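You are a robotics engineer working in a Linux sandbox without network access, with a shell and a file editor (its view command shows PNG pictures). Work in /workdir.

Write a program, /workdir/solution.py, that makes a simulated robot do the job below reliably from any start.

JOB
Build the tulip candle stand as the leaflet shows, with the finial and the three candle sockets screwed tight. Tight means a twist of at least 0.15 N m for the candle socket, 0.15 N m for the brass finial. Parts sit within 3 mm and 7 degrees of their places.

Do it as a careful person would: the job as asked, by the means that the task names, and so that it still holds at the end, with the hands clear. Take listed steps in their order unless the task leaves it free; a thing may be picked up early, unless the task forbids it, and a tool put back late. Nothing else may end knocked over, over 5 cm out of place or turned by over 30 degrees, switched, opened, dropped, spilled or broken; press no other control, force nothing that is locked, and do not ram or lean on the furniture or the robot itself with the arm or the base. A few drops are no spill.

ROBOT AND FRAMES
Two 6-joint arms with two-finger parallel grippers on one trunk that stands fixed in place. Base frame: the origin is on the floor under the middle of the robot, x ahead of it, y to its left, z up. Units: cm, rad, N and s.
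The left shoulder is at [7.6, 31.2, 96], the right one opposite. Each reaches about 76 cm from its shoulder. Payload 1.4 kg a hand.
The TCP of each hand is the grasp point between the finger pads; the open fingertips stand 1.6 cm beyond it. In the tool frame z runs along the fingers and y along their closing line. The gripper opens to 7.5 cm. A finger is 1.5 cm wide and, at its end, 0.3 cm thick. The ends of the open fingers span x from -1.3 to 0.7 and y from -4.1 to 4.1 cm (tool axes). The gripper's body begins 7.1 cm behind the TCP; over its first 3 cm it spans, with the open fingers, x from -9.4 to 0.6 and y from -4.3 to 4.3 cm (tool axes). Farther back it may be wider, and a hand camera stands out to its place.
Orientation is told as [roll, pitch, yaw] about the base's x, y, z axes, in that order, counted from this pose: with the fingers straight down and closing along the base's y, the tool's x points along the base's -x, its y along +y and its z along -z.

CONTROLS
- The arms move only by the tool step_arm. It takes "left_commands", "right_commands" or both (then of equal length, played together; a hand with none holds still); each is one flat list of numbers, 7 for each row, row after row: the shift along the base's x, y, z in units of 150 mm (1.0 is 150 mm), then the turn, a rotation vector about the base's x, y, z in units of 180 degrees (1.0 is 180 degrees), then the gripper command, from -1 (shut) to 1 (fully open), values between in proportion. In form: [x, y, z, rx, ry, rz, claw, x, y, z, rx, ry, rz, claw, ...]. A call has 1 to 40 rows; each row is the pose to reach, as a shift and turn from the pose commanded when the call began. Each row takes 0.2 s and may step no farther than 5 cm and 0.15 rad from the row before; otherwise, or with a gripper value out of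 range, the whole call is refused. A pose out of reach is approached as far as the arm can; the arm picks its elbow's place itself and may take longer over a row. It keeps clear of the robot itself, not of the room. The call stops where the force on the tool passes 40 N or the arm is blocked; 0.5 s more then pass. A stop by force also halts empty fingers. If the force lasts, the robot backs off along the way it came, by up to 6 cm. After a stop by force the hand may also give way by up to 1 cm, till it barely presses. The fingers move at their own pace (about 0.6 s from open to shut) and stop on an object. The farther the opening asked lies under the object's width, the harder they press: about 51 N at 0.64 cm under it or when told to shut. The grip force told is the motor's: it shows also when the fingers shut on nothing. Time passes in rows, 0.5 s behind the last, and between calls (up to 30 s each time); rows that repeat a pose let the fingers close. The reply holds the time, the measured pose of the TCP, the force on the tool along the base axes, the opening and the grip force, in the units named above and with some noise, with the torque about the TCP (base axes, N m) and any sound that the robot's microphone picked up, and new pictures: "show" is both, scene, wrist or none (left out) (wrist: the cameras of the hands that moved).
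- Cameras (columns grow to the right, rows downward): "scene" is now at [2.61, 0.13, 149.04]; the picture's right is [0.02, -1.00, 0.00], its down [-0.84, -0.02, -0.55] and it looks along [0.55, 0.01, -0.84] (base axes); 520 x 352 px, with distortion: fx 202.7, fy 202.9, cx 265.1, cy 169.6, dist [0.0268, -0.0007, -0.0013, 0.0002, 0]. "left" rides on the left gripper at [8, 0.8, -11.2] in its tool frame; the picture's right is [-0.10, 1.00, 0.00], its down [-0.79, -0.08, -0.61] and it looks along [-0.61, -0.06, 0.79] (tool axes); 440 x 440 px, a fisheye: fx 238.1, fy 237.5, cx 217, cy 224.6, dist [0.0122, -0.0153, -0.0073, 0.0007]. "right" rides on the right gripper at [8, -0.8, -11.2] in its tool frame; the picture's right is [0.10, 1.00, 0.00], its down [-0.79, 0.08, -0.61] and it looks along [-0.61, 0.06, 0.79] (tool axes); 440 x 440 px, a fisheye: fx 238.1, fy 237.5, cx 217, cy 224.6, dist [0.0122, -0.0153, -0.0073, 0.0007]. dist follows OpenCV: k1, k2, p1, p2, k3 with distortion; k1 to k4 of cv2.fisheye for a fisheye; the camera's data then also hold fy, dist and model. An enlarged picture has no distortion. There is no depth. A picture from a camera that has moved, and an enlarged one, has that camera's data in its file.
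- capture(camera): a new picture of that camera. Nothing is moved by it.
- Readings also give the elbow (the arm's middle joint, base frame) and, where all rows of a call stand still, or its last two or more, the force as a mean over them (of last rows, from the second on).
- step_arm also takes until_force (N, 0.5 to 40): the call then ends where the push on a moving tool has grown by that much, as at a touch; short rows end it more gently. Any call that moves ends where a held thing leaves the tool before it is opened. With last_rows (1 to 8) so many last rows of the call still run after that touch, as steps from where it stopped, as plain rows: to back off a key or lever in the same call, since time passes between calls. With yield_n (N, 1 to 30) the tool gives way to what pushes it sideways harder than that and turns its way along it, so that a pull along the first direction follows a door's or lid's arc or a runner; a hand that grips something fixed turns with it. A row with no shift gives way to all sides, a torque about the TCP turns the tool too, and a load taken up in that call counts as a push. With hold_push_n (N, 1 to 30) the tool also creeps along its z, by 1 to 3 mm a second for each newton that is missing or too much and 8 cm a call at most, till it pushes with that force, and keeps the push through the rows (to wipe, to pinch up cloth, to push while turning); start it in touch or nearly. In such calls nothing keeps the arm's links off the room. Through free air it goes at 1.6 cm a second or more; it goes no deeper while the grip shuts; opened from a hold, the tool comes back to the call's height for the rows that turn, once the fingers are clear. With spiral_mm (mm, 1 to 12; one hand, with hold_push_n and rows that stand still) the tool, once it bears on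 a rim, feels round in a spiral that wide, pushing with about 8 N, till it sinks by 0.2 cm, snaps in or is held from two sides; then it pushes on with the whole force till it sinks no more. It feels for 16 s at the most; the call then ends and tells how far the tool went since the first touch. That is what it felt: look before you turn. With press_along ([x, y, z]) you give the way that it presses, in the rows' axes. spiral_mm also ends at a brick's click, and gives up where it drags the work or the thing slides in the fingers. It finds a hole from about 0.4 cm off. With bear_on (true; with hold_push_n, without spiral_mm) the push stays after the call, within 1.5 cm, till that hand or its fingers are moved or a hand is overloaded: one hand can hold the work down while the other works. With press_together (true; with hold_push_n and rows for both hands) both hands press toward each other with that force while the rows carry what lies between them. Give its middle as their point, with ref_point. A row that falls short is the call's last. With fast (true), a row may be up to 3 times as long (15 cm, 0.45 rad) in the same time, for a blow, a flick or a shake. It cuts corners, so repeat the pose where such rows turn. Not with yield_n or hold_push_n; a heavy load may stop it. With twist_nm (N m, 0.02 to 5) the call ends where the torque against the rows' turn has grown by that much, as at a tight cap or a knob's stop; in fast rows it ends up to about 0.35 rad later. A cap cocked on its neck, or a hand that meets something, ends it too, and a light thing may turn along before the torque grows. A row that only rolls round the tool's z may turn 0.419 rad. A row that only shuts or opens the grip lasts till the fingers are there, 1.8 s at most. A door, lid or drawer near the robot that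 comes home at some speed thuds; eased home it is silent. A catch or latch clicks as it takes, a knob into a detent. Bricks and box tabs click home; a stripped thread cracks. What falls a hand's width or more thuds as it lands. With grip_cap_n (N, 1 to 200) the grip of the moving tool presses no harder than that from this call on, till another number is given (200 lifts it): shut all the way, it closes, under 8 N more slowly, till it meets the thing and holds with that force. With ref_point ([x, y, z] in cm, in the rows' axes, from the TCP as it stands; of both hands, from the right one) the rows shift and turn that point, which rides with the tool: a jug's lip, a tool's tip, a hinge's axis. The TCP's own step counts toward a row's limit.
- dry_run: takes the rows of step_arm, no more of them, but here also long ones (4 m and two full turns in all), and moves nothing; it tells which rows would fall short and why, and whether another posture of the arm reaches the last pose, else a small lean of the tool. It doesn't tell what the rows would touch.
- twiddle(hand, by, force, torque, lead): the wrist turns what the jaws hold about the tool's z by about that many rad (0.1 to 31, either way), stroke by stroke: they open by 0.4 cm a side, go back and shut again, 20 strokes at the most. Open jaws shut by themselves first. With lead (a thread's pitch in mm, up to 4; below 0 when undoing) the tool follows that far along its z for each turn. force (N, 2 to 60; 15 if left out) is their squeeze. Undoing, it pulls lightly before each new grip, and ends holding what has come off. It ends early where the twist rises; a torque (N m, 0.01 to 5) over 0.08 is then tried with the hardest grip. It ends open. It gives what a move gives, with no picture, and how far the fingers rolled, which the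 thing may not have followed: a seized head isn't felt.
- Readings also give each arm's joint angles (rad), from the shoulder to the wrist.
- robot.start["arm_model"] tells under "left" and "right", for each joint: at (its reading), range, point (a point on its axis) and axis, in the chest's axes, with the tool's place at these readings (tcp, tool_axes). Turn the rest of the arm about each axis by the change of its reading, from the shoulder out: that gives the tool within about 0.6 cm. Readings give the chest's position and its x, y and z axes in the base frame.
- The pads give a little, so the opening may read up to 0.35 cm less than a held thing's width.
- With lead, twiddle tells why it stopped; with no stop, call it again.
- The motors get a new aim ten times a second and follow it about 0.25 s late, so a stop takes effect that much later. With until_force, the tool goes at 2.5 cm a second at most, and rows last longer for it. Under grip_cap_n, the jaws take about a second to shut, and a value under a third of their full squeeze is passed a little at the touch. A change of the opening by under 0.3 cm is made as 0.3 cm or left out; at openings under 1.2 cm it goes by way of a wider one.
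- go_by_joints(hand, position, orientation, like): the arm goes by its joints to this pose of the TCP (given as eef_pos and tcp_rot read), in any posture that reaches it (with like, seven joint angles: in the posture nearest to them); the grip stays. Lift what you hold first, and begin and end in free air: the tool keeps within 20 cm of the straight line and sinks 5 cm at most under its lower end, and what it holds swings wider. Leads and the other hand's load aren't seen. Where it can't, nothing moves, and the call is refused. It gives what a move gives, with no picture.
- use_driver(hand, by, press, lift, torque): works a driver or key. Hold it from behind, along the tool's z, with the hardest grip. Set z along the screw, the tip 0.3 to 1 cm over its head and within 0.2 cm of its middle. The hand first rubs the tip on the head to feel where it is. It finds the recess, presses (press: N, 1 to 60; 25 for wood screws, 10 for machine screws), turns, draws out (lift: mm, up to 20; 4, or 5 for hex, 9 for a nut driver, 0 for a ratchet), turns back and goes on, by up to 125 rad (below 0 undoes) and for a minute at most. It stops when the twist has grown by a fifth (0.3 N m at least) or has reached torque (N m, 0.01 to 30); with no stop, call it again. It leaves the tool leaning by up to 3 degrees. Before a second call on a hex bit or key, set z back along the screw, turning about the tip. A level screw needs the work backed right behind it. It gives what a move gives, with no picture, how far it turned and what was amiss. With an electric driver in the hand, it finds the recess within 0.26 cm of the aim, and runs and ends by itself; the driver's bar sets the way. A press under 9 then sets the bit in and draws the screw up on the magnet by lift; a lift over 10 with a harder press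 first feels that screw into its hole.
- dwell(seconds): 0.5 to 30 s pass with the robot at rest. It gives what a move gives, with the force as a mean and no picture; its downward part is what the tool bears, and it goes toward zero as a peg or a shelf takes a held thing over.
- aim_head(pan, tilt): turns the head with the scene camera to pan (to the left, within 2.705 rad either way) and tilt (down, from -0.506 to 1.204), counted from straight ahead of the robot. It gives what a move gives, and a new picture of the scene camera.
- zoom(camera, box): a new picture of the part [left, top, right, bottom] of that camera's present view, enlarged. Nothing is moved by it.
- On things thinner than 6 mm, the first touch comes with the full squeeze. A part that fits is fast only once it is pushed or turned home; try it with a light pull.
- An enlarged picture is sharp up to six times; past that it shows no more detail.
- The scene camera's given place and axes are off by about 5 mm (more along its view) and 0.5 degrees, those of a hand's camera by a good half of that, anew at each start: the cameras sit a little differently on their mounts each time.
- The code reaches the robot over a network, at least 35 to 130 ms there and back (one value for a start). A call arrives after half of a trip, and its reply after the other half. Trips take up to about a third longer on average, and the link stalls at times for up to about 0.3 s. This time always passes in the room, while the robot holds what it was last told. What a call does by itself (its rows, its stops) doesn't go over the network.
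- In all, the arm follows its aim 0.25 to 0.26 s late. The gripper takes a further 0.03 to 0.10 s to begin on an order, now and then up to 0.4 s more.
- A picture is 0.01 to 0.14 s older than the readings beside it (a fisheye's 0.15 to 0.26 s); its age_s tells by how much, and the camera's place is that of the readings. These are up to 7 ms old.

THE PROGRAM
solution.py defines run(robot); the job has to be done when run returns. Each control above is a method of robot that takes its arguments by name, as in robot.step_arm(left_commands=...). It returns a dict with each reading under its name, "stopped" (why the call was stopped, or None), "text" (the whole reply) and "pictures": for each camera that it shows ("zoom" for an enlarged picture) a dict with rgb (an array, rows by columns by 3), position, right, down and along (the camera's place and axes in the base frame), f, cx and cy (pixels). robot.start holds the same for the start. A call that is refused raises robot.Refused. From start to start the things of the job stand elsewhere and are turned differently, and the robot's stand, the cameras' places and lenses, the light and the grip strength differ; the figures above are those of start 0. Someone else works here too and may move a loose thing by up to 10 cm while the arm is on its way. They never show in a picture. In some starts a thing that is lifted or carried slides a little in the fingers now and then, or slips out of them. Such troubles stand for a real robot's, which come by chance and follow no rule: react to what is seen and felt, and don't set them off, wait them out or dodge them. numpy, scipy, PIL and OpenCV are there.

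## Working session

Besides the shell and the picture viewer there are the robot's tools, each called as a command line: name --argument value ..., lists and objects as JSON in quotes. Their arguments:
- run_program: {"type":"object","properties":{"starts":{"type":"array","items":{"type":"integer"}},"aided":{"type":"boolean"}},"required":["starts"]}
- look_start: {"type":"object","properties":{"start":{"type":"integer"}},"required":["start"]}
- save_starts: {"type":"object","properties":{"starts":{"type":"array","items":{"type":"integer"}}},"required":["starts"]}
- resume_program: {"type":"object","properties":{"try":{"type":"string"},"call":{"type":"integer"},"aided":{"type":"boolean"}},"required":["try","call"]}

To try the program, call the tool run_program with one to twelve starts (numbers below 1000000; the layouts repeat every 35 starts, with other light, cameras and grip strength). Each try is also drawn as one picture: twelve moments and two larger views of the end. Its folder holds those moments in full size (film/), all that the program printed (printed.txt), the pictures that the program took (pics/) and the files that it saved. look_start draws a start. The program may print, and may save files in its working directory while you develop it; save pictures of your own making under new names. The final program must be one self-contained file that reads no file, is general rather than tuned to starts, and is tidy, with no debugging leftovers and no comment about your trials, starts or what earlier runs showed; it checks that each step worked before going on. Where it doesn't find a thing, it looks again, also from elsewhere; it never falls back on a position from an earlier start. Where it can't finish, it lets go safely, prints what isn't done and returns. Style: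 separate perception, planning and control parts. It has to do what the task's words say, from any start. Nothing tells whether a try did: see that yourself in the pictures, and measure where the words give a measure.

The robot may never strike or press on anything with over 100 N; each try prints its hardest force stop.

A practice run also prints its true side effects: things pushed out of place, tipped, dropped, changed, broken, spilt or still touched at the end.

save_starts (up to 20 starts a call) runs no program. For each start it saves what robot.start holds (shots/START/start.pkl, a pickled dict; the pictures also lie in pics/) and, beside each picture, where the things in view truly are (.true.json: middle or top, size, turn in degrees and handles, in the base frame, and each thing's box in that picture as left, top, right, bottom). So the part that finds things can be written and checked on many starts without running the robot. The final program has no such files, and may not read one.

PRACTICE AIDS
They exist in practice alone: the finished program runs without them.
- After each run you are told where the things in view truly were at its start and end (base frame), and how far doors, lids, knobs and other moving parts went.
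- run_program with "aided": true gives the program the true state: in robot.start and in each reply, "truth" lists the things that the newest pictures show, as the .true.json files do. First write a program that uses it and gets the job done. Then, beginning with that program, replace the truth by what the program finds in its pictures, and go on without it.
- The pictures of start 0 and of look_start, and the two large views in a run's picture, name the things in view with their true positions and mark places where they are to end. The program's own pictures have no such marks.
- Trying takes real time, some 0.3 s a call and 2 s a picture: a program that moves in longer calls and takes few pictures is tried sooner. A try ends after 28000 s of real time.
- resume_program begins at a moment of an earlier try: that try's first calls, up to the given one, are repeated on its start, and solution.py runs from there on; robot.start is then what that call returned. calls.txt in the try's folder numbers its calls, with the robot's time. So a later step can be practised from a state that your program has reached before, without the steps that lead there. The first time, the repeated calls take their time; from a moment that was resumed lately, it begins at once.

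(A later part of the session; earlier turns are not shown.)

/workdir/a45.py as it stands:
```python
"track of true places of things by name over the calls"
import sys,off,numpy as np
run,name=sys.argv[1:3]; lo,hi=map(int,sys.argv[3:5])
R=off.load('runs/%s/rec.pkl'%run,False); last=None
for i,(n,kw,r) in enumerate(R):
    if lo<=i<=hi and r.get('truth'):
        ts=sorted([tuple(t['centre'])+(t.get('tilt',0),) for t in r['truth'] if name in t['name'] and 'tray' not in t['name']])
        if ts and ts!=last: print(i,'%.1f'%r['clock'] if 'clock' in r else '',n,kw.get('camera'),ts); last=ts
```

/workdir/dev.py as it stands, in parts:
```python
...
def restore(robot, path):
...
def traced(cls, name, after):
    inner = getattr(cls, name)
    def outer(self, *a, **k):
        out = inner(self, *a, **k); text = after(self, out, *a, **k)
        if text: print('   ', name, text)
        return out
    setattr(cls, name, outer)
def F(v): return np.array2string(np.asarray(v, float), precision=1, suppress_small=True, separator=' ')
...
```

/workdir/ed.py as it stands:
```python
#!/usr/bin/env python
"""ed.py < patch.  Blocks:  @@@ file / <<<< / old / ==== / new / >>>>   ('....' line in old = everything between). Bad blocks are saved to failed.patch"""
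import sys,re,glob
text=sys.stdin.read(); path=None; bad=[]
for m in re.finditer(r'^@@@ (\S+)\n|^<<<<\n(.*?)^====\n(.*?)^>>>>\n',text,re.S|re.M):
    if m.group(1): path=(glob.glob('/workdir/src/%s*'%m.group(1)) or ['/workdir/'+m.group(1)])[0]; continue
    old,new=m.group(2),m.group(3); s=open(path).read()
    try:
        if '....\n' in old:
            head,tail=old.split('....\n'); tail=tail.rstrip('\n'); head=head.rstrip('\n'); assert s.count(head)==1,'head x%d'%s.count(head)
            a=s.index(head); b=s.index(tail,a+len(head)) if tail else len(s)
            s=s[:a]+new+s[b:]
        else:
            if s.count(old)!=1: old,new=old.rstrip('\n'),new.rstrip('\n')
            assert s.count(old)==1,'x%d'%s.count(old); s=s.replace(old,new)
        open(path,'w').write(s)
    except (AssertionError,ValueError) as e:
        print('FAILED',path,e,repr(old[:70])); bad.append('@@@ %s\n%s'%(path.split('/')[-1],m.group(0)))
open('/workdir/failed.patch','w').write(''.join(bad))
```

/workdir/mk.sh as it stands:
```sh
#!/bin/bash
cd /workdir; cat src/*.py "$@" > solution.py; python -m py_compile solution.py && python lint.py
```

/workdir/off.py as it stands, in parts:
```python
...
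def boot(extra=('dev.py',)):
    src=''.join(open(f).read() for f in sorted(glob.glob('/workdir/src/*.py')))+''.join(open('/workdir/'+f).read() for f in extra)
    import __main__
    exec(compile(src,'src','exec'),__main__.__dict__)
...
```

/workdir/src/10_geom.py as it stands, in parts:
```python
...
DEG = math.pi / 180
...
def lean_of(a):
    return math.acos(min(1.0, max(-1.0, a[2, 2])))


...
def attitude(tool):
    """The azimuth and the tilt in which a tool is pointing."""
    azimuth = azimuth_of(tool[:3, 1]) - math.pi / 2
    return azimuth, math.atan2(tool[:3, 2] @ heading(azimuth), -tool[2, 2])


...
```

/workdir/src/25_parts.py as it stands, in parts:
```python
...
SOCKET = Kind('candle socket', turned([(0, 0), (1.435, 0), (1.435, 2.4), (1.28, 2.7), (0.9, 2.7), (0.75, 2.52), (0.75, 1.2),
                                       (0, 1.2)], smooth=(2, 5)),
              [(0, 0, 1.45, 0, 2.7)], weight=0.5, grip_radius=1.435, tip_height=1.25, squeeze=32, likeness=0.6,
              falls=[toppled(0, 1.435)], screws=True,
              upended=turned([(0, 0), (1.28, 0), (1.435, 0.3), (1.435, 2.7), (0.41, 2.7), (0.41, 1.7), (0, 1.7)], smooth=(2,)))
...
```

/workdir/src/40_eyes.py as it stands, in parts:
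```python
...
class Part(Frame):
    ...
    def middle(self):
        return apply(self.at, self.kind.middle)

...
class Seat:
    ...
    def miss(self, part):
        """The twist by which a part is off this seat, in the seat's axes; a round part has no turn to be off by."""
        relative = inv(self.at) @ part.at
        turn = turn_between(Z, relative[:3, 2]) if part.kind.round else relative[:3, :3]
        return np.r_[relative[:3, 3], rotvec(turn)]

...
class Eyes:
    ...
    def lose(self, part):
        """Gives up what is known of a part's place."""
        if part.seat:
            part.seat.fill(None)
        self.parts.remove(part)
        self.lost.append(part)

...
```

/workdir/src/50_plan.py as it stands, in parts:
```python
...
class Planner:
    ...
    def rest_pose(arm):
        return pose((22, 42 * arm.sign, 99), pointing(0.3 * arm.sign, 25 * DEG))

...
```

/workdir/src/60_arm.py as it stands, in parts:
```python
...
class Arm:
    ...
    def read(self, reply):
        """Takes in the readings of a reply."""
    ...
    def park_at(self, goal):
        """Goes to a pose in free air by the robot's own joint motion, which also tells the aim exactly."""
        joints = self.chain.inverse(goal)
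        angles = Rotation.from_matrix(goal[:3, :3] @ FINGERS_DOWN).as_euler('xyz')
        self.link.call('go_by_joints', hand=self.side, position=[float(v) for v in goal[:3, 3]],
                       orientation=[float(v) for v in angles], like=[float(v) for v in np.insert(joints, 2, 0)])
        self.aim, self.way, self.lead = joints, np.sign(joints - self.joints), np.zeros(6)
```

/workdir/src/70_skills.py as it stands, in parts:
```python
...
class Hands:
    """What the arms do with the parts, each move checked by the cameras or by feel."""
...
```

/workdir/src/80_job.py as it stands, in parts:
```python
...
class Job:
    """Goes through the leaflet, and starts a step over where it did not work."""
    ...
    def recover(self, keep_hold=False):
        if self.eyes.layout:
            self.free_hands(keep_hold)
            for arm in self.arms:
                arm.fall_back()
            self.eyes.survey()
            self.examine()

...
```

```bash
cd /workdir; cat replay.py off.py; grep -n "checkpoint socket2" -A 32 runs/029_start181/log.txt | cut -c1-170; sed -n 745,775p runs/029_start181/calls.txt | cut -c1-120
```

```text
"replay.py run checkpoint [pictures]: runs the present code from a checkpoint against recorded replies (perception test)"
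import sys,os,off,time
RUN,ck=sys.argv[1:3]; most=int(sys.argv[3]) if len(sys.argv)>3 else 8
off.boot(tuple(['dev.py']+sys.argv[4:]))
R=off.load('/workdir/runs/%s/rec.pkl'%RUN,False)
first=int(open('/workdir/runs/%s/log.txt'%RUN).readline().split()[-1]) if R[0][2]['clock']>0 else 0
os.makedirs('/workdir/v/rp',exist_ok=True); os.chdir('/workdir/v/rp'); os.system('rm -f f*.jpg')
class Done(BaseException): pass
class Tape:
    Refused=type('Refused',(Exception,),{})
    def __init__(s): s.start=R[0][2]; s.pics=0
    def __getattr__(s,name):
        def call(**kw):
            k=s.i+1
            if name=='step_arm' and R[k][0]!='step_arm': return dict(s.lastmove,stopped=None)
            while R[k][0]!=name or R[k][1].get('camera')!=kw.get('camera'):
                for a in job.arms: a.read(R[k][2])
                k+=1
            s.i=k; r=R[k][2]
            if name=='step_arm': s.lastmove=r
            if r.get('pictures'):
                s.pics+=1
                if s.pics>most: raise Done()
                r=dict(r,pictures={c:dict(p,rgb=cv2.imdecode(np.frombuffer(p['rgb'],np.uint8),1)) for c,p in r['pictures'].items()})
            return r
        return call
tape=Tape(); robot=Recorder(tape); job=restore(robot,'/workdir/runs/%s/ck_%s.pkl'%(RUN,ck)); tape.i=robot.n-first
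JOB[0]=job; t0=time.time()
try: job.build()
except Done: print('done',time.time()-t0)
"offline harness: execs a run's solution (or the present sources) so that checkpoints can be loaded"
import glob,pickle,sys,numpy as np
def boot(extra=('dev.py',)):
    src=''.join(open(f).read() for f in sorted(glob.glob('/workdir/src/*.py')))+''.join(open('/workdir/'+f).read() for f in extra)
    import __main__
    exec(compile(src,'src','exec'),__main__.__dict__)
def load(path,pics=True):
    R=[]
    for name in sorted(glob.glob(path+'*')):
        f=open(name,'rb')
        try:
            while 1: R.append(pickle.load(f))
        except (EOFError,pickle.UnpicklingError): pass
    import cv2
    for _,_,r in R:
        for p in (r.get('pictures') or {}).values():
            if isinstance(p['rgb'],bytes) and pics: p['rgb']=cv2.imdecode(np.frombuffer(p['rgb'],np.uint8),1)
    return R
345:== checkpoint socket2 at call 742
346-STEP socket2 clock 1570 [40.3 14.6 88.3]
347-    choose_fetch right at [49.6 -8.6 74.5] tilt 35 az 29
348-  #147 approach>check_round: right 0.79/166 d0.0; glass 0.72/29 d9.6; socket 0.66/171 d7.6; socket 0.70/189 d4.5
349-  #148 pick>approach: right 0.74/144 d0.0; foot 0.74/201 d2.4; socket 0.64/117 d1.9; socket 0.71/168 d1.7
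350-  #149 pick>approach: right 0.65/131 d0.0; socket 0.75/160 d0.9
351-  #150 pick: right 0.56/109 d0.0; socket 0.71/139 d1.0
352-   [call 755: heard: thud]
353-   [call 755 stopped: stopped in row 10 (right hand): the held thing left the tool; the commanded pose is now the measured one]
354-Trouble: stopped in row 10 (right hand): the held thing left the tool; the commanded pose is now the measured one
355-  #151 survey>find_stand: foot 0.56/380 d0.1; branch 0.42/108 d0.1; branch 0.38/94 d0.1; branch 0.50/52 d0.1; pan 0.64/361 d0.2; pan 0.71/313 d0.1; disc 0.73/160 d0.1
356-  #152 survey: glass 0.00/0,0.00/0,0.70/398 d0.1; glass 0.00/0,0.00/0,0.70/436 d0.1; glass 0.00/0,0.00/0,0.73/445 d0.1; socket 0.70/195,0.00/0,0.70/195 d0.1; candle 0
357-    adopt candle socket [ 45.5 -12.3  76. ] lean 90 yaw -19 score 0.93
358-  #153 survey: socket 0.61/123,0.00/0,0.66/123 d2.4
359-    survey lost [] foot [43.7  6.9 74. ]
360-  #154 examine>examine: right 0.76/155 d0.0; foot 0.44/381 d15.2; glass 0.68/322 d16.0; glass 0.64/377 d11.6; glass 0.68/397 d7.7
361-  #155 examine>examine: socket 0.48/199,0.46/197 d0.0
362-    examined candle socket OK [ 46.6 -12.7  76.4] lean 1 yaw 0 ([46.7, -12.2, 75.9], 180, 43.0)
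363-    choose_fetch right at [ 46.6 -12.7  75. ] tilt 35 az 20
364-  #156 approach>check_round: right 0.82/166 d0.0; glass 0.76/348 d3.7; glass 0.69/403 d3.7; glass 0.71/118 d3.7; socket 0.64/167 d3.9; socket 0.52/183 d3.9
365-  #157 pick>approach: right 0.80/148 d0.0; socket 0.63/169 d1.2
366-  #158 pick>approach: right 0.70/133 d0.0; socket 0.53/161 d1.1
367-  #159 pick: right 0.53/107 d0.0; socket 0.31/139 d1.5
368-  #160 pick retry: right 0.53/106 d0.0; socket 0.44/140 d2.9
369-Trouble: the candle socket cannot be set down as it is held
370-  #161 survey>find_stand: foot 0.56/380 d0.0; branch 0.41/108 d0.0; branch 0.38/94 d0.0; branch 0.50/52 d0.0; pan 0.64/361 d0.0; pan 0.71/314 d0.0; disc 0.72/160 d0.0
371-  #162 survey: glass 0.00/0,0.00/0,0.70/398 d0.1; glass 0.00/0,0.00/0,0.70/436 d0.1; glass 0.00/0,0.00/0,0.73/446 d0.1; socket 0.69/195,0.00/0,0.70/195 d0.1; candle 0
372-    survey lost [] foot [43.7  6.9 73.9]
373-    choose_fetch right at [ 43.  -15.1  75.2] tilt 35 az 40
374-  #163 approach>check_round: right 0.75/166 d0.0; glass 0.73/269 d14.0; glass 0.67/299 d10.6; glass 0.71/249 d8.2; socket 0.53/183 d9.7
375-  #164 pick>approach: right 0.75/150 d0.0; glass 0.68/32 d1.2; socket 0.56/168 d1.3
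376-  #165 pick>approach: right 0.66/134 d0.0; socket 0.52/160 d0.5
377-  #166 pick: right 0.57/110 d0.0; socket 0.38/139 d1.0
745 1571.6 s zoom
746 1577.8 s step_arm
747 1577.9 s capture
748 1581.5 s step_arm
749 1581.6 s zoom
750 1585.1 s step_arm
751 1585.3 s zoom
752 1587.2 s step_arm
753 1590.4 s step_arm
754 1590.5 s zoom
755 1594.8 s step_arm
756 1595.8 s step_arm
757 1597.0 s step_arm
758 1598.4 s step_arm
759 1599.8 s step_arm
760 1604.5 s step_arm
761 1604.6 s zoom
762 1604.7 s zoom
763 1604.8 s zoom
764 1609.0 s zoom
765 1613.0 s step_arm
766 1613.1 s capture
767 1614.0 s zoom
768 1620.8 s step_arm
769 1620.9 s zoom
770 1621.0 s zoom
771 1621.1 s zoom
772 1626.3 s step_arm
773 1626.4 s capture
774 1629.7 s step_arm
775 1629.8 s zoom
```

```bash
cd /workdir; cat > /tmp/p <<'E'
@@@ 40
<<<<
        return np.hypot(*miss[:2]) < 0.32 and miss[2] < rise + 0.28 and np.linalg.norm(miss[3:]) < 6 * DEG
====
        return np.hypot(*miss[:2]) < 0.32 and -0.5 < miss[2] < rise + 0.28 and np.linalg.norm(miss[3:]) < 6 * DEG
>>>>
E
./ed.py < /tmp/p; grep -n "holds(" src/*.py; grep -h "inspect miss" runs/029_start*/log.txt | sed 's/.*miss \[//; s/\].*//' | awk '{print $3}' | sort -n | head -8
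cat > x14.py <<'E'
_build = Job.build
def _b(job):
    eyes = job.eyes
    for arm in job.arms: arm.read(job.robot.start); arm.opening = arm.width
    for arm in job.arms: arm.park_at(job.plan.rest_pose(arm))
    eyes.remember = lambda: None
    eyes.lose(min([p for p in eyes.loose if p.kind is SOCKET], key=lambda p: np.linalg.norm(p.middle[:2] - (49.6, -8.6))))
    del eyes.remember
    job.recover()
    _build(job)
Job.build = _b
STOP_AT = 'socket3'; LIMIT = 1000
E
echo /workdir/runs/029_start181/ck_socket2.pkl > resume.txt; ./mk.sh dev.py x14.py >/dev/null
python - <<'E'
import off,sys
off.boot(('dev.py',))
class R: n=0
job=restore(R(),'/workdir/runs/029_start181/ck_socket2.pkl'); print(len(job.eyes.background),[(p.kind,p.middle) for p in job.eyes.loose if p.kind is SOCKET],[a.width for a in job.arms])
E
```

```text
src/40_eyes.py:83:    def holds(self, part, rise=0.0):
src/50_plan.py:28:def holds(at, to_mount):
src/50_plan.py:292:        for rank, (tilt, azimuths) in enumerate([] if seat and part.upended else holds(at, bool(seat))):
src/70_skills.py:189:            if seat.holds(part) and height() < 0.2:
src/70_skills.py:259:        if not seat.holds(part):
-2.4
-2.4
-2.1
-1.6
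-1.5
-1.4
-1.2
-1.2
3 [(candle socket, array([58.23, -8.63, 75.88])), (candle socket, array([49.56, -8.63, 75.89]))] [4.43, 4.46]
```

```bash
cd /workdir; cat > /tmp/p <<'E'
@@@ 40
<<<<
    def holds(self, part, rise=0.0):
        """Whether a part is seen to sit here, at most a rise too high."""
====
    def holds(self, part):
        """Whether a part is seen to sit here."""
>>>>
<<<<
miss[2] < rise + 0.28
====
miss[2] < 0.28
>>>>
E
./ed.py < /tmp/p; ./mk.sh dev.py x14.py | head -3
```

```text
unused globals ['COUNT', 'REC', 'os', 'things', 'time']
unused members ['np', 'persistent_id']
unknown attrs ['apply', 'as_euler', 'as_matrix', 'as_rotvec', 'default_rng', 'equations', 'from_euler', 'from_matrix', 'from_rotvec', 'fromarray', 'laplace', 'uniform']
```

resume_program --try "029_start181" --call 760 --aided true

```text
start 181: the program ran to its end; ended at 2000 s after 193 calls; force stops 0; side effects: none; picture: runs/031_start181/film.png
truly, at the start (base frame, cm): candle stand foot middle [52.5, 16.7, 81.9], turned -70.0 degrees; wax pan middle [40.9, -15.9, 75.1], turned -89.0 degrees; short candle middle [41.5, 40.9, 77.7], turned -94.0 degrees; red tulip glass middle [41.0, -25.2, 79.1], turned -89.0 degrees; brass branch middle [59.3, 48.8, 77.0], turned -94.0 degrees; brass branch middle [50.7, 49.4, 77.0], turned -94.0 degrees; wax pan middle [49.5, -15.7, 75.1], turned -89.0 degrees; short candle middle [50.1, 40.3, 77.7], turned -94.0 degrees; red tulip glass middle [58.2, -24.9, 79.1], turned -89.0 degrees; red tulip glass middle [49.6, -25.0, 79.1], turned -89.0 degrees; wax pan middle [58.1, -15.6, 75.1], turned -89.0 degrees; short candle middle [58.7, 39.8, 77.7], turned -94.0 degrees; brass branch middle [42.1, 49.9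, 77.0], turned -94.0 degrees; locking disc middle [52.7, 33.6, 75.1], turned -94.0 degrees; candle socket middle [40.8, -8.2, 75.9], turned -89.0 degrees; candle socket middle [49.4, -8.0, 75.9], turned -89.0 degrees
truly, at the end (base frame, cm): candle stand foot middle [43.4, 7.3, 81.9], turned -95.0 degrees; wax pan middle [51.7, 6.6, 88.6], turned -42.0 degrees; short candle middle [41.5, 40.9, 77.7], turned -94.0 degrees; red tulip glass middle [41.0, -25.2, 79.1], turned -89.0 degrees; brass branch middle [40.9, 12.0, 86.9], turned 117.0 degrees; brass branch middle [40.3, 3.0, 86.9], turned -125.0 degrees; wax pan middle [39.5, 14.9, 88.6], turned 12.0 degrees; short candle middle [50.1, 40.3, 77.7], turned -94.0 degrees; red tulip glass middle [58.2, -24.9, 79.1], turned -89.0 degrees; red tulip glass middle [49.6, -25.0, 79.1], turned -89.0 degrees; wax pan middle [38.6, 0.4, 88.6], turned -29.0 degrees; short candle middle [58.7, 39.8, 77.7], turned -94.0 degrees; brass branch middle [48.5, 6.9, 86.9], turned -5.0 degrees; locking disc middle [43.3, 7.3, 88.1], turned 138.0 degrees; candle socket middle [51.6, 6.6, 89.6], turned -80.0 degrees; candle socket middle [46.7, -12.2, 75.9], turned 43.0 degrees
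socket3 Giving up: dev stop
Not done: 1 x candle socket, 3 x candle, 3 x glass
clock 1999.7
```

```bash
cd /workdir; cut -c1-190 runs/031_start181/log.txt | head -40
```

```text
first call 742
  #147 survey>find_stand: foot 0.55/380 d0.1; branch 0.42/108 d0.1; branch 0.36/94 d0.1; branch 0.50/52 d0.1; pan 0.65/360 d0.2; pan 0.72/313 d0.1; disc 0.73/160 d0.1; socket 0.55/162 d0.1; 
  #148 survey: glass 0.00/0,0.00/0,0.70/398 d0.1; glass 0.00/0,0.00/0,0.70/437 d0.1; glass 0.00/0,0.00/0,0.73/445 d0.1; socket 0.69/195,0.00/0,0.70/195 d0.1; candle 0.48/22,0.55/182,0.00/0 d
    adopt candle socket [ 46.8 -12.8  74.6] lean 0 yaw 0 score 0.98
  #149 survey: socket 0.75/145,0.00/0,0.73/145 d0.3
    survey lost [] foot [43.6  6.9 74. ]
  #150 examine>examine: right 0.76/155 d0.0; foot 0.45/380 d14.5; glass 0.71/323 d16.7; glass 0.64/376 d12.5; glass 0.68/399 d8.8
  #151 examine>examine: socket 0.71/144,0.75/140 d0.0
    examined candle socket OK [ 46.5 -12.8  76.2] lean 4 yaw 0 ([46.7, -12.2, 75.9], 180, 43.0)
== checkpoint socket2 at call 752
STEP socket2 clock 1625 [40.3 14.6 88.3]
    choose_fetch right at [58.3 -8.6 74.5] tilt 35 az 20
  #152 approach>check_round: right 0.80/166 d0.0; glass 0.79/127 d7.3; socket 0.66/187 d6.8
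  #153 pick>approach: right 0.77/148 d0.0; socket 0.74/168 d1.6
  #154 pick>approach: right 0.65/134 d0.0; socket 0.76/162 d0.6
  #155 pick: right 0.52/108 d0.0; socket 0.61/140 d1.0
  #156 line_up: right 0.66/117,0.50/91 d0.0; socket 0.75/140,0.75/73 d0.3; foot 0.75/162,0.55/316 d3.2; branch 0.65/113,0.55/159 d3.5; pan 0.59/357,0.57/317 d4.2
    inspect miss [ 2.4  0.8 47.7  0.   1.   0. ] sd [0.2 0.2 0.1]
  #157 line_up>poise: right 0.55/106,0.36/67 d0.0; socket 0.59/140,0.57/95 d0.1; foot 0.00/2,0.58/229 d0.8; branch 0.70/62,0.55/152 d0.7; pan 0.62/281,0.49/315 d0.7
    inspect miss [-1.6 -1.3 14.3 -0.4  0.2  0. ] sd [0.1 0.1 0.1]
    align [ 0.1 -0.3 14.5 -0.6  0.   0. ]
  #158 lower: right 0.52/117,0.58/79 d0.0; socket 0.56/140,0.50/66 d0.2; foot 0.66/9,0.57/286 d1.5; branch 0.67/66,0.55/138 d1.3; pan 0.61/256,0.45/254 d1.4
    inspect miss [ 0.3  0.2  2.7 -0.7 -0.2  0. ] sd [0.1 0.1 0.1]
    start_thread None miss [ 0.3  0.2  2.7 -0.7 -0.1  0. ] f [ 0.1 -0.1  3.1]
    choose_stroke right tilt 40 angle 100
  #159 screw>review_thread: right 0.57/139 d0.0; branch 0.91/20 d0.7; pan 0.56/187 d0.6; socket 0.53/159 d1.2
    inspect miss [ 0.7 -0.1  3.1 -0.9 -0.6  0. ] sd [0.5 0.2 0.2]
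    turn False 100 deg T [0.16 0.   0.03] f [-1.3 -5.   1.7] w 2.70 az 2
    turn False 100 deg T [ 0.1  -0.06  0.  ] f [-1.9 -4.8  0.4] w 2.74 az 2
    turn False 100 deg T [0.1  0.01 0.03] f [-2.6 -4.9  0.6] w 2.81 az 2
  #160 screw>review_thread: right 0.54/132 d0.0; branch 0.91/10 d3.6; pan 0.61/143 d2.8; socket 0.55/136 d2.6
    inspect miss [ 0.6  0.1  1.7 -1.1 -0.7  0. ] sd [0.5 0.2 0.2]
    turn False 100 deg T [0.09 0.05 0.02] f [-1.8 -3.1  2.3] w 2.83 az 3
    turn False 100 deg T [ 0.   -0.02 -0.03] f [-3.  -4.4  1.4] w 2.79 az 3
    turn False 100 deg T [-0.06  0.01  0.06] f [-1.3 -4.1  0.7] w 2.72 az 4
  #161 screw>review_thread: right 0.57/136 d0.0; branch 0.89/10 d1.3; pan 0.61/148 d2.2; socket 0.56/134 d2.3
    inspect miss [ 0.5  0.2  1.1 -1.2 -0.8  0. ] sd [0.5 0.2 0.2]
    turn False 100 deg T [-0.03  0.08  0.04] f [-0.3  1.1  3.7] w 2.66 az 4
    turn False 100 deg T [-0.23 -0.06  0.04] f [-0.3 -0.9  1.3] w 2.79 az 3
    turn False 100 deg T [-0.1  -0.04  0.04] f [-1.1 -3.7  0.6] w 2.83 az 3
```

```bash
cd /workdir; grep -h -A1 " lower:" runs/029_start*/log.txt runs/025_start*/log.txt runs/024_start*/log.txt | grep -A1 "lower: \(right[^;]*; \|left[^;]*; \)\?socket" | grep "inspect miss" | sed 's/.*miss \[//; s/\].*//' | awk '{print $3}' | sort -n | tr '\n' ' '; cat >> x14.py <<'E'
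_need = Job.need
Job.need = lambda job, kind: [p for p in _need(job, kind) if np.linalg.norm(p.middle[:2] - (58.2, -8.6)) > 1.5] or _need(job, kind)
_ls = Hands.start_thread
def _st(h, arm, seat):
    _ls(h, arm, seat); raise KeyboardInterrupt
Hands.start_thread = _st
traced(Planner, 'choose_spot', lambda s, out, arm, *a: '%s att %s lean %d' % (F(out[:3, 3]), F(np.array(attitude(out)) / DEG), lean_of(out @ arm.held.local) / DEG))
E
./mk.sh dev.py x14.py >/dev/null
```

```text
0.6 2.1 2.2 2.3 2.6 2.6 2.7 2.7 2.7 2.7 2.7 2.7 2.8 2.8 2.8 2.8 2.9 2.9 2.9 2.9 2.9 2.9 2.9 2.9 2.9 2.9 2.9 2.9 2.9 3. 3. 3. 3. 3. 3. 3. 3. 3. 3. 3. 3. 3.1 3.1 3.1 3.1 3.1 3.1 3.1 3.1 3.1 3.1 3.1 3.1 3.1 3.1 3.1 3.1 3.1 3.1 3.1 3.1 3.1 3.2 3.2 3.2 3.2 3.2 3.2 3.2 3.2 3.2 3.2 3.2 3.3 3.3 3.3 3.3 3.3 3.3 3.3 3.3 3.3 3.3 3.3 3.4 3.4 3.4 3.4 3.4 3.5 3.6 3.9 4.1 4.4 4.9 4.9 5.2 5.2 5.3 6.4 7.1 10.4 10.4 10.4 10.5 
```

resume_program --try "029_start181" --call 760 --aided true

```text
start 181: the program ran to its end; ended at 1820 s after 99 calls; force stops 0; side effects: laleh cup1 is still touched; picture: runs/032_start181/film.png
truly, at the start (base frame, cm): candle stand foot middle [52.5, 16.7, 81.9], turned -70.0 degrees; wax pan middle [40.9, -15.9, 75.1], turned -89.0 degrees; short candle middle [41.5, 40.9, 77.7], turned -94.0 degrees; red tulip glass middle [41.0, -25.2, 79.1], turned -89.0 degrees; brass branch middle [59.3, 48.8, 77.0], turned -94.0 degrees; brass branch middle [50.7, 49.4, 77.0], turned -94.0 degrees; wax pan middle [49.5, -15.7, 75.1], turned -89.0 degrees; short candle middle [50.1, 40.3, 77.7], turned -94.0 degrees; red tulip glass middle [58.2, -24.9, 79.1], turned -89.0 degrees; red tulip glass middle [49.6, -25.0, 79.1], turned -89.0 degrees;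 wax pan middle [58.1, -15.6, 75.1], turned -89.0 degrees; short candle middle [58.7, 39.8, 77.7], turned -94.0 degrees; brass branch middle [42.1, 49.9, 77.0], turned -94.0 degrees; locking disc middle [52.7, 33.6, 75.1], turned -94.0 degrees; candle socket middle [40.8, -8.2, 75.9], turned -89.0 degrees; candle socket middle [49.4, -8.0, 75.9], turned -89.0 degrees
truly, at the end (base frame, cm): candle stand foot middle [43.4, 7.3, 81.9], turned -95.0 degrees; wax pan middle [51.7, 6.5, 88.6], turned -43.0 degrees; short candle middle [41.5, 40.9, 77.7], turned -94.0 degrees; red tulip glass middle [41.0, -25.2, 79.1], turned -89.0 degrees; brass branch middle [41.1, 12.0, 86.9], turned 115.0 degrees; brass branch middle [40.3, 3.0, 86.9], turned -125.0 degrees; wax pan middle [39.8, 14.9, 88.6], turned 2.0 degrees; short candle middle [50.1, 40.3, 77.7], turned -94.0 degrees; red tulip glass middle [58.2, -24.9, 79.1], turned -89.0 degrees; red tulip glass middle [49.6, -25.0, 79.1], turned -89.0 degrees; wax pan middle [38.6, 0.4, 88.6], turned -29.0 degrees; short candle middle [58.7, 39.8, 77.7], turned -94.0 degrees; brass branch middle [48.5, 6.9, 86.9], turned -5.0 degrees; locking disc middle [43.4, 7.3, 88.1], turned 137.0 degrees; candle socket middle [51.7, 6.6, 89.6], turned -81.0 degrees; candle socket middle [39.8, 14.9, 89.9], turned -9.0 degrees
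socket2 Trouble: no arm can take a candle socket to its place
    hands.start_thread(arm, seat)
    ~~~~~~~~~~~~~~~~~~^^^^^^^^^^^
  File "solution.py", line 3030, in _st
    _ls(h, arm, seat); raise KeyboardInterrupt
                       ^^^^^^^^^^^^^^^^^^^^^^^
KeyboardInterrupt
```

```bash
cd /workdir; cut -c1-170 runs/032_start181/log.txt | grep -v "survey>find_stand" | sed -n 8,60p; python a45.py 032_start181 socket 0 200 | cut -c1-200
```

```text
    examined candle socket OK [ 46.6 -12.8  76.2] lean 4 yaw 0 ([46.7, -12.2, 75.9], 180, 43.0)
== checkpoint socket2 at call 752
STEP socket2 clock 1622 [40.3 14.6 88.3]
    choose_fetch right at [ 46.5 -12.8  74.8] tilt 30 az 20
  #152 approach>check_round: right 0.83/166 d0.0; glass 0.77/360 d3.7; glass 0.72/445 d3.8; glass 0.71/123 d3.7; socket 0.63/168 d3.7; socket 0.65/140 d3.5
  #153 pick>approach: right 0.79/152 d0.0; socket 0.67/139 d0.9
  #154 pick>approach: right 0.69/132 d0.0; socket 0.57/139 d0.4
  #155 pick: right 0.57/104 d0.0; socket 0.60/107 d1.7
    choose_spot [ 45.1 -18.   77.3] att [-264.5  -35.9] lean 65
  #157 survey: glass 0.00/0,0.00/0,0.70/397 d0.1; glass 0.00/0,0.00/0,0.69/437 d0.1; glass 0.00/0,0.00/0,0.73/446 d0.1; socket 0.68/195,0.00/0,0.70/195 d0.1; candle 0.51/
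    adopt candle socket [ 45.5 -17.2  76. ] lean 90 yaw -80 score 0.84
  #158 survey: socket 0.00/0,0.00/0,0.56/122 d1.8
    survey lost [] foot [43.7  6.9 74. ]
  #159 examine>examine: right 0.79/166 d0.0; glass 0.56/154 d17.2; glass 0.58/327 d13.0; glass 0.66/426 d9.2; socket 0.69/173 d17.0
  #160 examine>examine: socket 0.60/122,0.64/158 d0.0
    examined candle socket OK [ 45.6 -18.4  76.2] lean 89 yaw -83 ([45.8, -17.8, 76.0], 90, -173.0)
Trouble: no arm can take a candle socket to its place
  #162 survey: glass 0.00/0,0.00/0,0.70/398 d0.1; glass 0.00/0,0.00/0,0.69/437 d0.1; glass 0.00/0,0.00/0,0.73/446 d0.1; socket 0.68/195,0.00/0,0.69/195 d0.1; candle 0.46/
    survey lost [] foot [43.7  6.9 73.9]
    choose_fetch right at [ 45.5 -17.1  76.1] tilt -89 az 96
  #163 approach>check_round: right 0.84/166 d0.0; glass 0.70/336 d14.3; glass 0.64/280 d10.3; glass 0.61/341 d6.8; socket 0.71/184 d14.9; socket 0.57/160 d8.2
  #164 pick>approach: right 0.80/158 d0.0; glass 0.58/103 d1.5; glass 0.66/125 d1.1; socket 0.71/162 d2.5
  #165 pick>approach: right 0.72/127 d0.0; glass 0.52/37 d0.6; socket 0.70/167 d0.9
  #166 pick: right 0.54/114 d0.0; socket 0.69/137 d0.6; glass 0.44/23 d0.4
    choose_spot [ 45.1 -12.8  76.9] att [-56.6   0.5] lean 90
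  #168 survey: glass 0.00/0,0.00/0,0.70/399 d0.1; glass 0.00/0,0.00/0,0.69/436 d0.1; glass 0.00/0,0.00/0,0.73/446 d0.1; socket 0.69/195,0.00/0,0.69/195 d0.1; candle 0.48/
    survey lost [] foot [43.7  6.9 73.9]
    choose_fetch right at [ 46.  -14.1  75.7] tilt 90 az 122
  #169 approach>check_round: right 0.80/166 d0.0; glass 0.75/211 d11.3; glass 0.68/359 d7.3; socket 0.66/199 d15.2; socket 0.66/122 d8.8
  #170 pick>approach: right 0.79/158 d0.0; socket 0.77/122 d0.6
  #171 pick>approach: right 0.71/135 d0.0; socket 0.63/121 d1.9
  #172 pick: right 0.58/114 d0.0; socket 0.62/102 d0.3
  #173 line_up: right 0.74/134,0.42/105 d0.0; socket 0.71/104,0.66/70 d1.4; foot 0.64/209,0.51/276 d4.0; branch 0.58/201,0.60/119 d5.0; pan 0.64/164,0.50/320 d6.1
    inspect miss [ 5.9  4.3 49.8 -1.6  1.3  0. ] sd [0.2 0.3 0.1]
  #174 line_up>poise: right 0.58/112,0.47/88 d0.0; socket 0.60/37,0.55/109 d0.4; foot 0.00/0,0.55/187 d2.8; branch 0.55/124,0.58/114 d2.7; pan 0.51/163,0.43/291 d3.0
    inspect miss [-2.9 -2.1 13.4  0.7  0.   0. ] sd [0.1 0.2 0.1]
    align [ 0.2 -0.2 11.7 -0.2 -0.2  0. ]
  #175 lower: right 0.59/99,0.47/94 d0.0; socket 0.71/26,0.56/82 d0.1; foot 0.00/0,0.52/242 d0.8; branch 0.58/128,0.65/92 d0.8; pan 0.50/164,0.42/256 d0.9
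    inspect miss [ 0.   0.1  2.9  0.1 -0.1  0. ] sd [0.1 0.2 0.1]
    start_thread None miss [ 0.   0.   2.9  0.1 -0.1  0. ] f [-1.2  0.1  1.7]
Traceback (most recent call last):
  File "solution.py", line 3004, in run
    try: job.build()
         ~~~~~~~~~^^
  File "solution.py", line 3023, in _b
    _build(job)
    ~~~~~~^^^^^
  File "solution.py", line 2810, in build
    self.assemble()
    ~~~~~~~~~~~~~^^
  File "solution.py", line 2801, in assemble
    self.insist(self.mount, self.plan.choose_seat(seats))
    ~~~~~~~~~~~^^^^^^^^^^^^^^^^^^^^^^^^^^^^^^^^^^^^^^^^^^
0 1604.5 start None [(46.7, -12.2, 75.9, 180), (51.7, 6.6, 89.6, 0)]
24 1644.1 step_arm None [(46.7, -12.2, 76.0, 180), (51.7, 6.6, 89.6, 0)]
25 1647.3 step_arm None [(46.9, -12.1, 78.8, 180), (51.7, 6.6, 89.6, 0)]
27 1656.9 step_arm None [(45.4, -18.2, 78.3, 118), (51.7, 6.6, 89.6, 0)]
28 1660.3 step_arm None [(45.5, -18.6, 76.3, 118), (51.7, 6.6, 89.6, 0)]
31 1664.3 step_arm None [(45.8, -17.8, 76.0, 90), (51.7, 6.6, 89.6, 0)]
56 1717.0 step_arm None [(45.7, -17.8, 78.5, 90), (51.7, 6.6, 89.6, 0)]
58 1728.5 step_arm None [(45.0, -12.4, 86.2, 92), (51.7, 6.6, 89.6, 0)]
59 1730.7 step_arm None [(45.1, -12.4, 78.3, 93), (51.7, 6.6, 89.6, 0)]
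60 1734.3 step_arm None [(45.0, -12.3, 76.1, 92), (51.7, 6.6, 89.6, 0)]
63 1738.3 step_arm None [(45.0, -12.3, 76.0, 90), (51.7, 6.6, 89.6, 0)]
79 1772.9 step_arm None [(45.2, -12.2, 76.0, 90), (51.7, 6.6, 89.6, 0)]
80 1776.1 step_arm None [(45.1, -12.3, 78.8, 90), (51.7, 6.6, 89.6, 0)]
82 1787.5 step_arm None [(35.6, 6.1, 99.0, 16), (51.7, 6.6, 89.6, 0)]
83 1791.4 step_arm None [(39.1, 15.2, 94.6, 1), (51.7, 6.6, 89.6, 0)]
84 1797.2 step_arm None [(39.2, 15.2, 94.6, 1), (51.7, 6.6, 89.6, 0)]
87 1801.4 step_arm None [(39.7, 14.8, 94.6, 1), (51.7, 6.6, 89.6, 0)]
88 1804.2 step_arm None [(40.1, 14.7, 91.5, 2), (51.7, 6.6, 89.6, 0)]
89 1805.6 step_arm None [(40.2, 14.7, 91.0, 1), (51.7, 6.6, 89.6, 0)]
92 1808.3 step_arm None [(40.0, 14.8, 90.8, 1), (51.7, 6.6, 89.6, 0)]
93 1809.3 step_arm None [(39.9, 14.8, 90.7, 1), (51.7, 6.6, 89.6, 0)]
94 1810.2 step_arm None [(39.9, 14.9, 90.8, 0), (51.7, 6.6, 89.6, 0)]
95 1811.9 step_arm None [(39.8, 14.9, 90.1, 1), (51.7, 6.6, 89.6, 0)]
96 1813.3 step_arm None [(39.8, 14.9, 89.9, 0), (51.7, 6.6, 89.6, 0)]
```

```bash
cd /workdir; ./mk.sh; cp solution.py old/solution_033.py; cp -r src old/src_033; wc -l solution.py; grep -n -i "open(\|pickle\|truth\|start [0-9]\|trial\b\|debug" solution.py | head
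```

```text
unused globals []
unused members ['np']
unknown attrs ['Refused', 'apply', 'as_euler', 'as_matrix', 'as_rotvec', 'default_rng', 'equations', 'from_euler', 'from_matrix', 'from_rotvec', 'laplace', 'start', 'uniform']
long lines 0
2842 solution.py
1358:        support, match, part.nominal, state = max(trials, key=lambda trial: trial[0])
1377:        support, self.foot.nominal, state = max(trials, key=lambda trial: trial[0])
```

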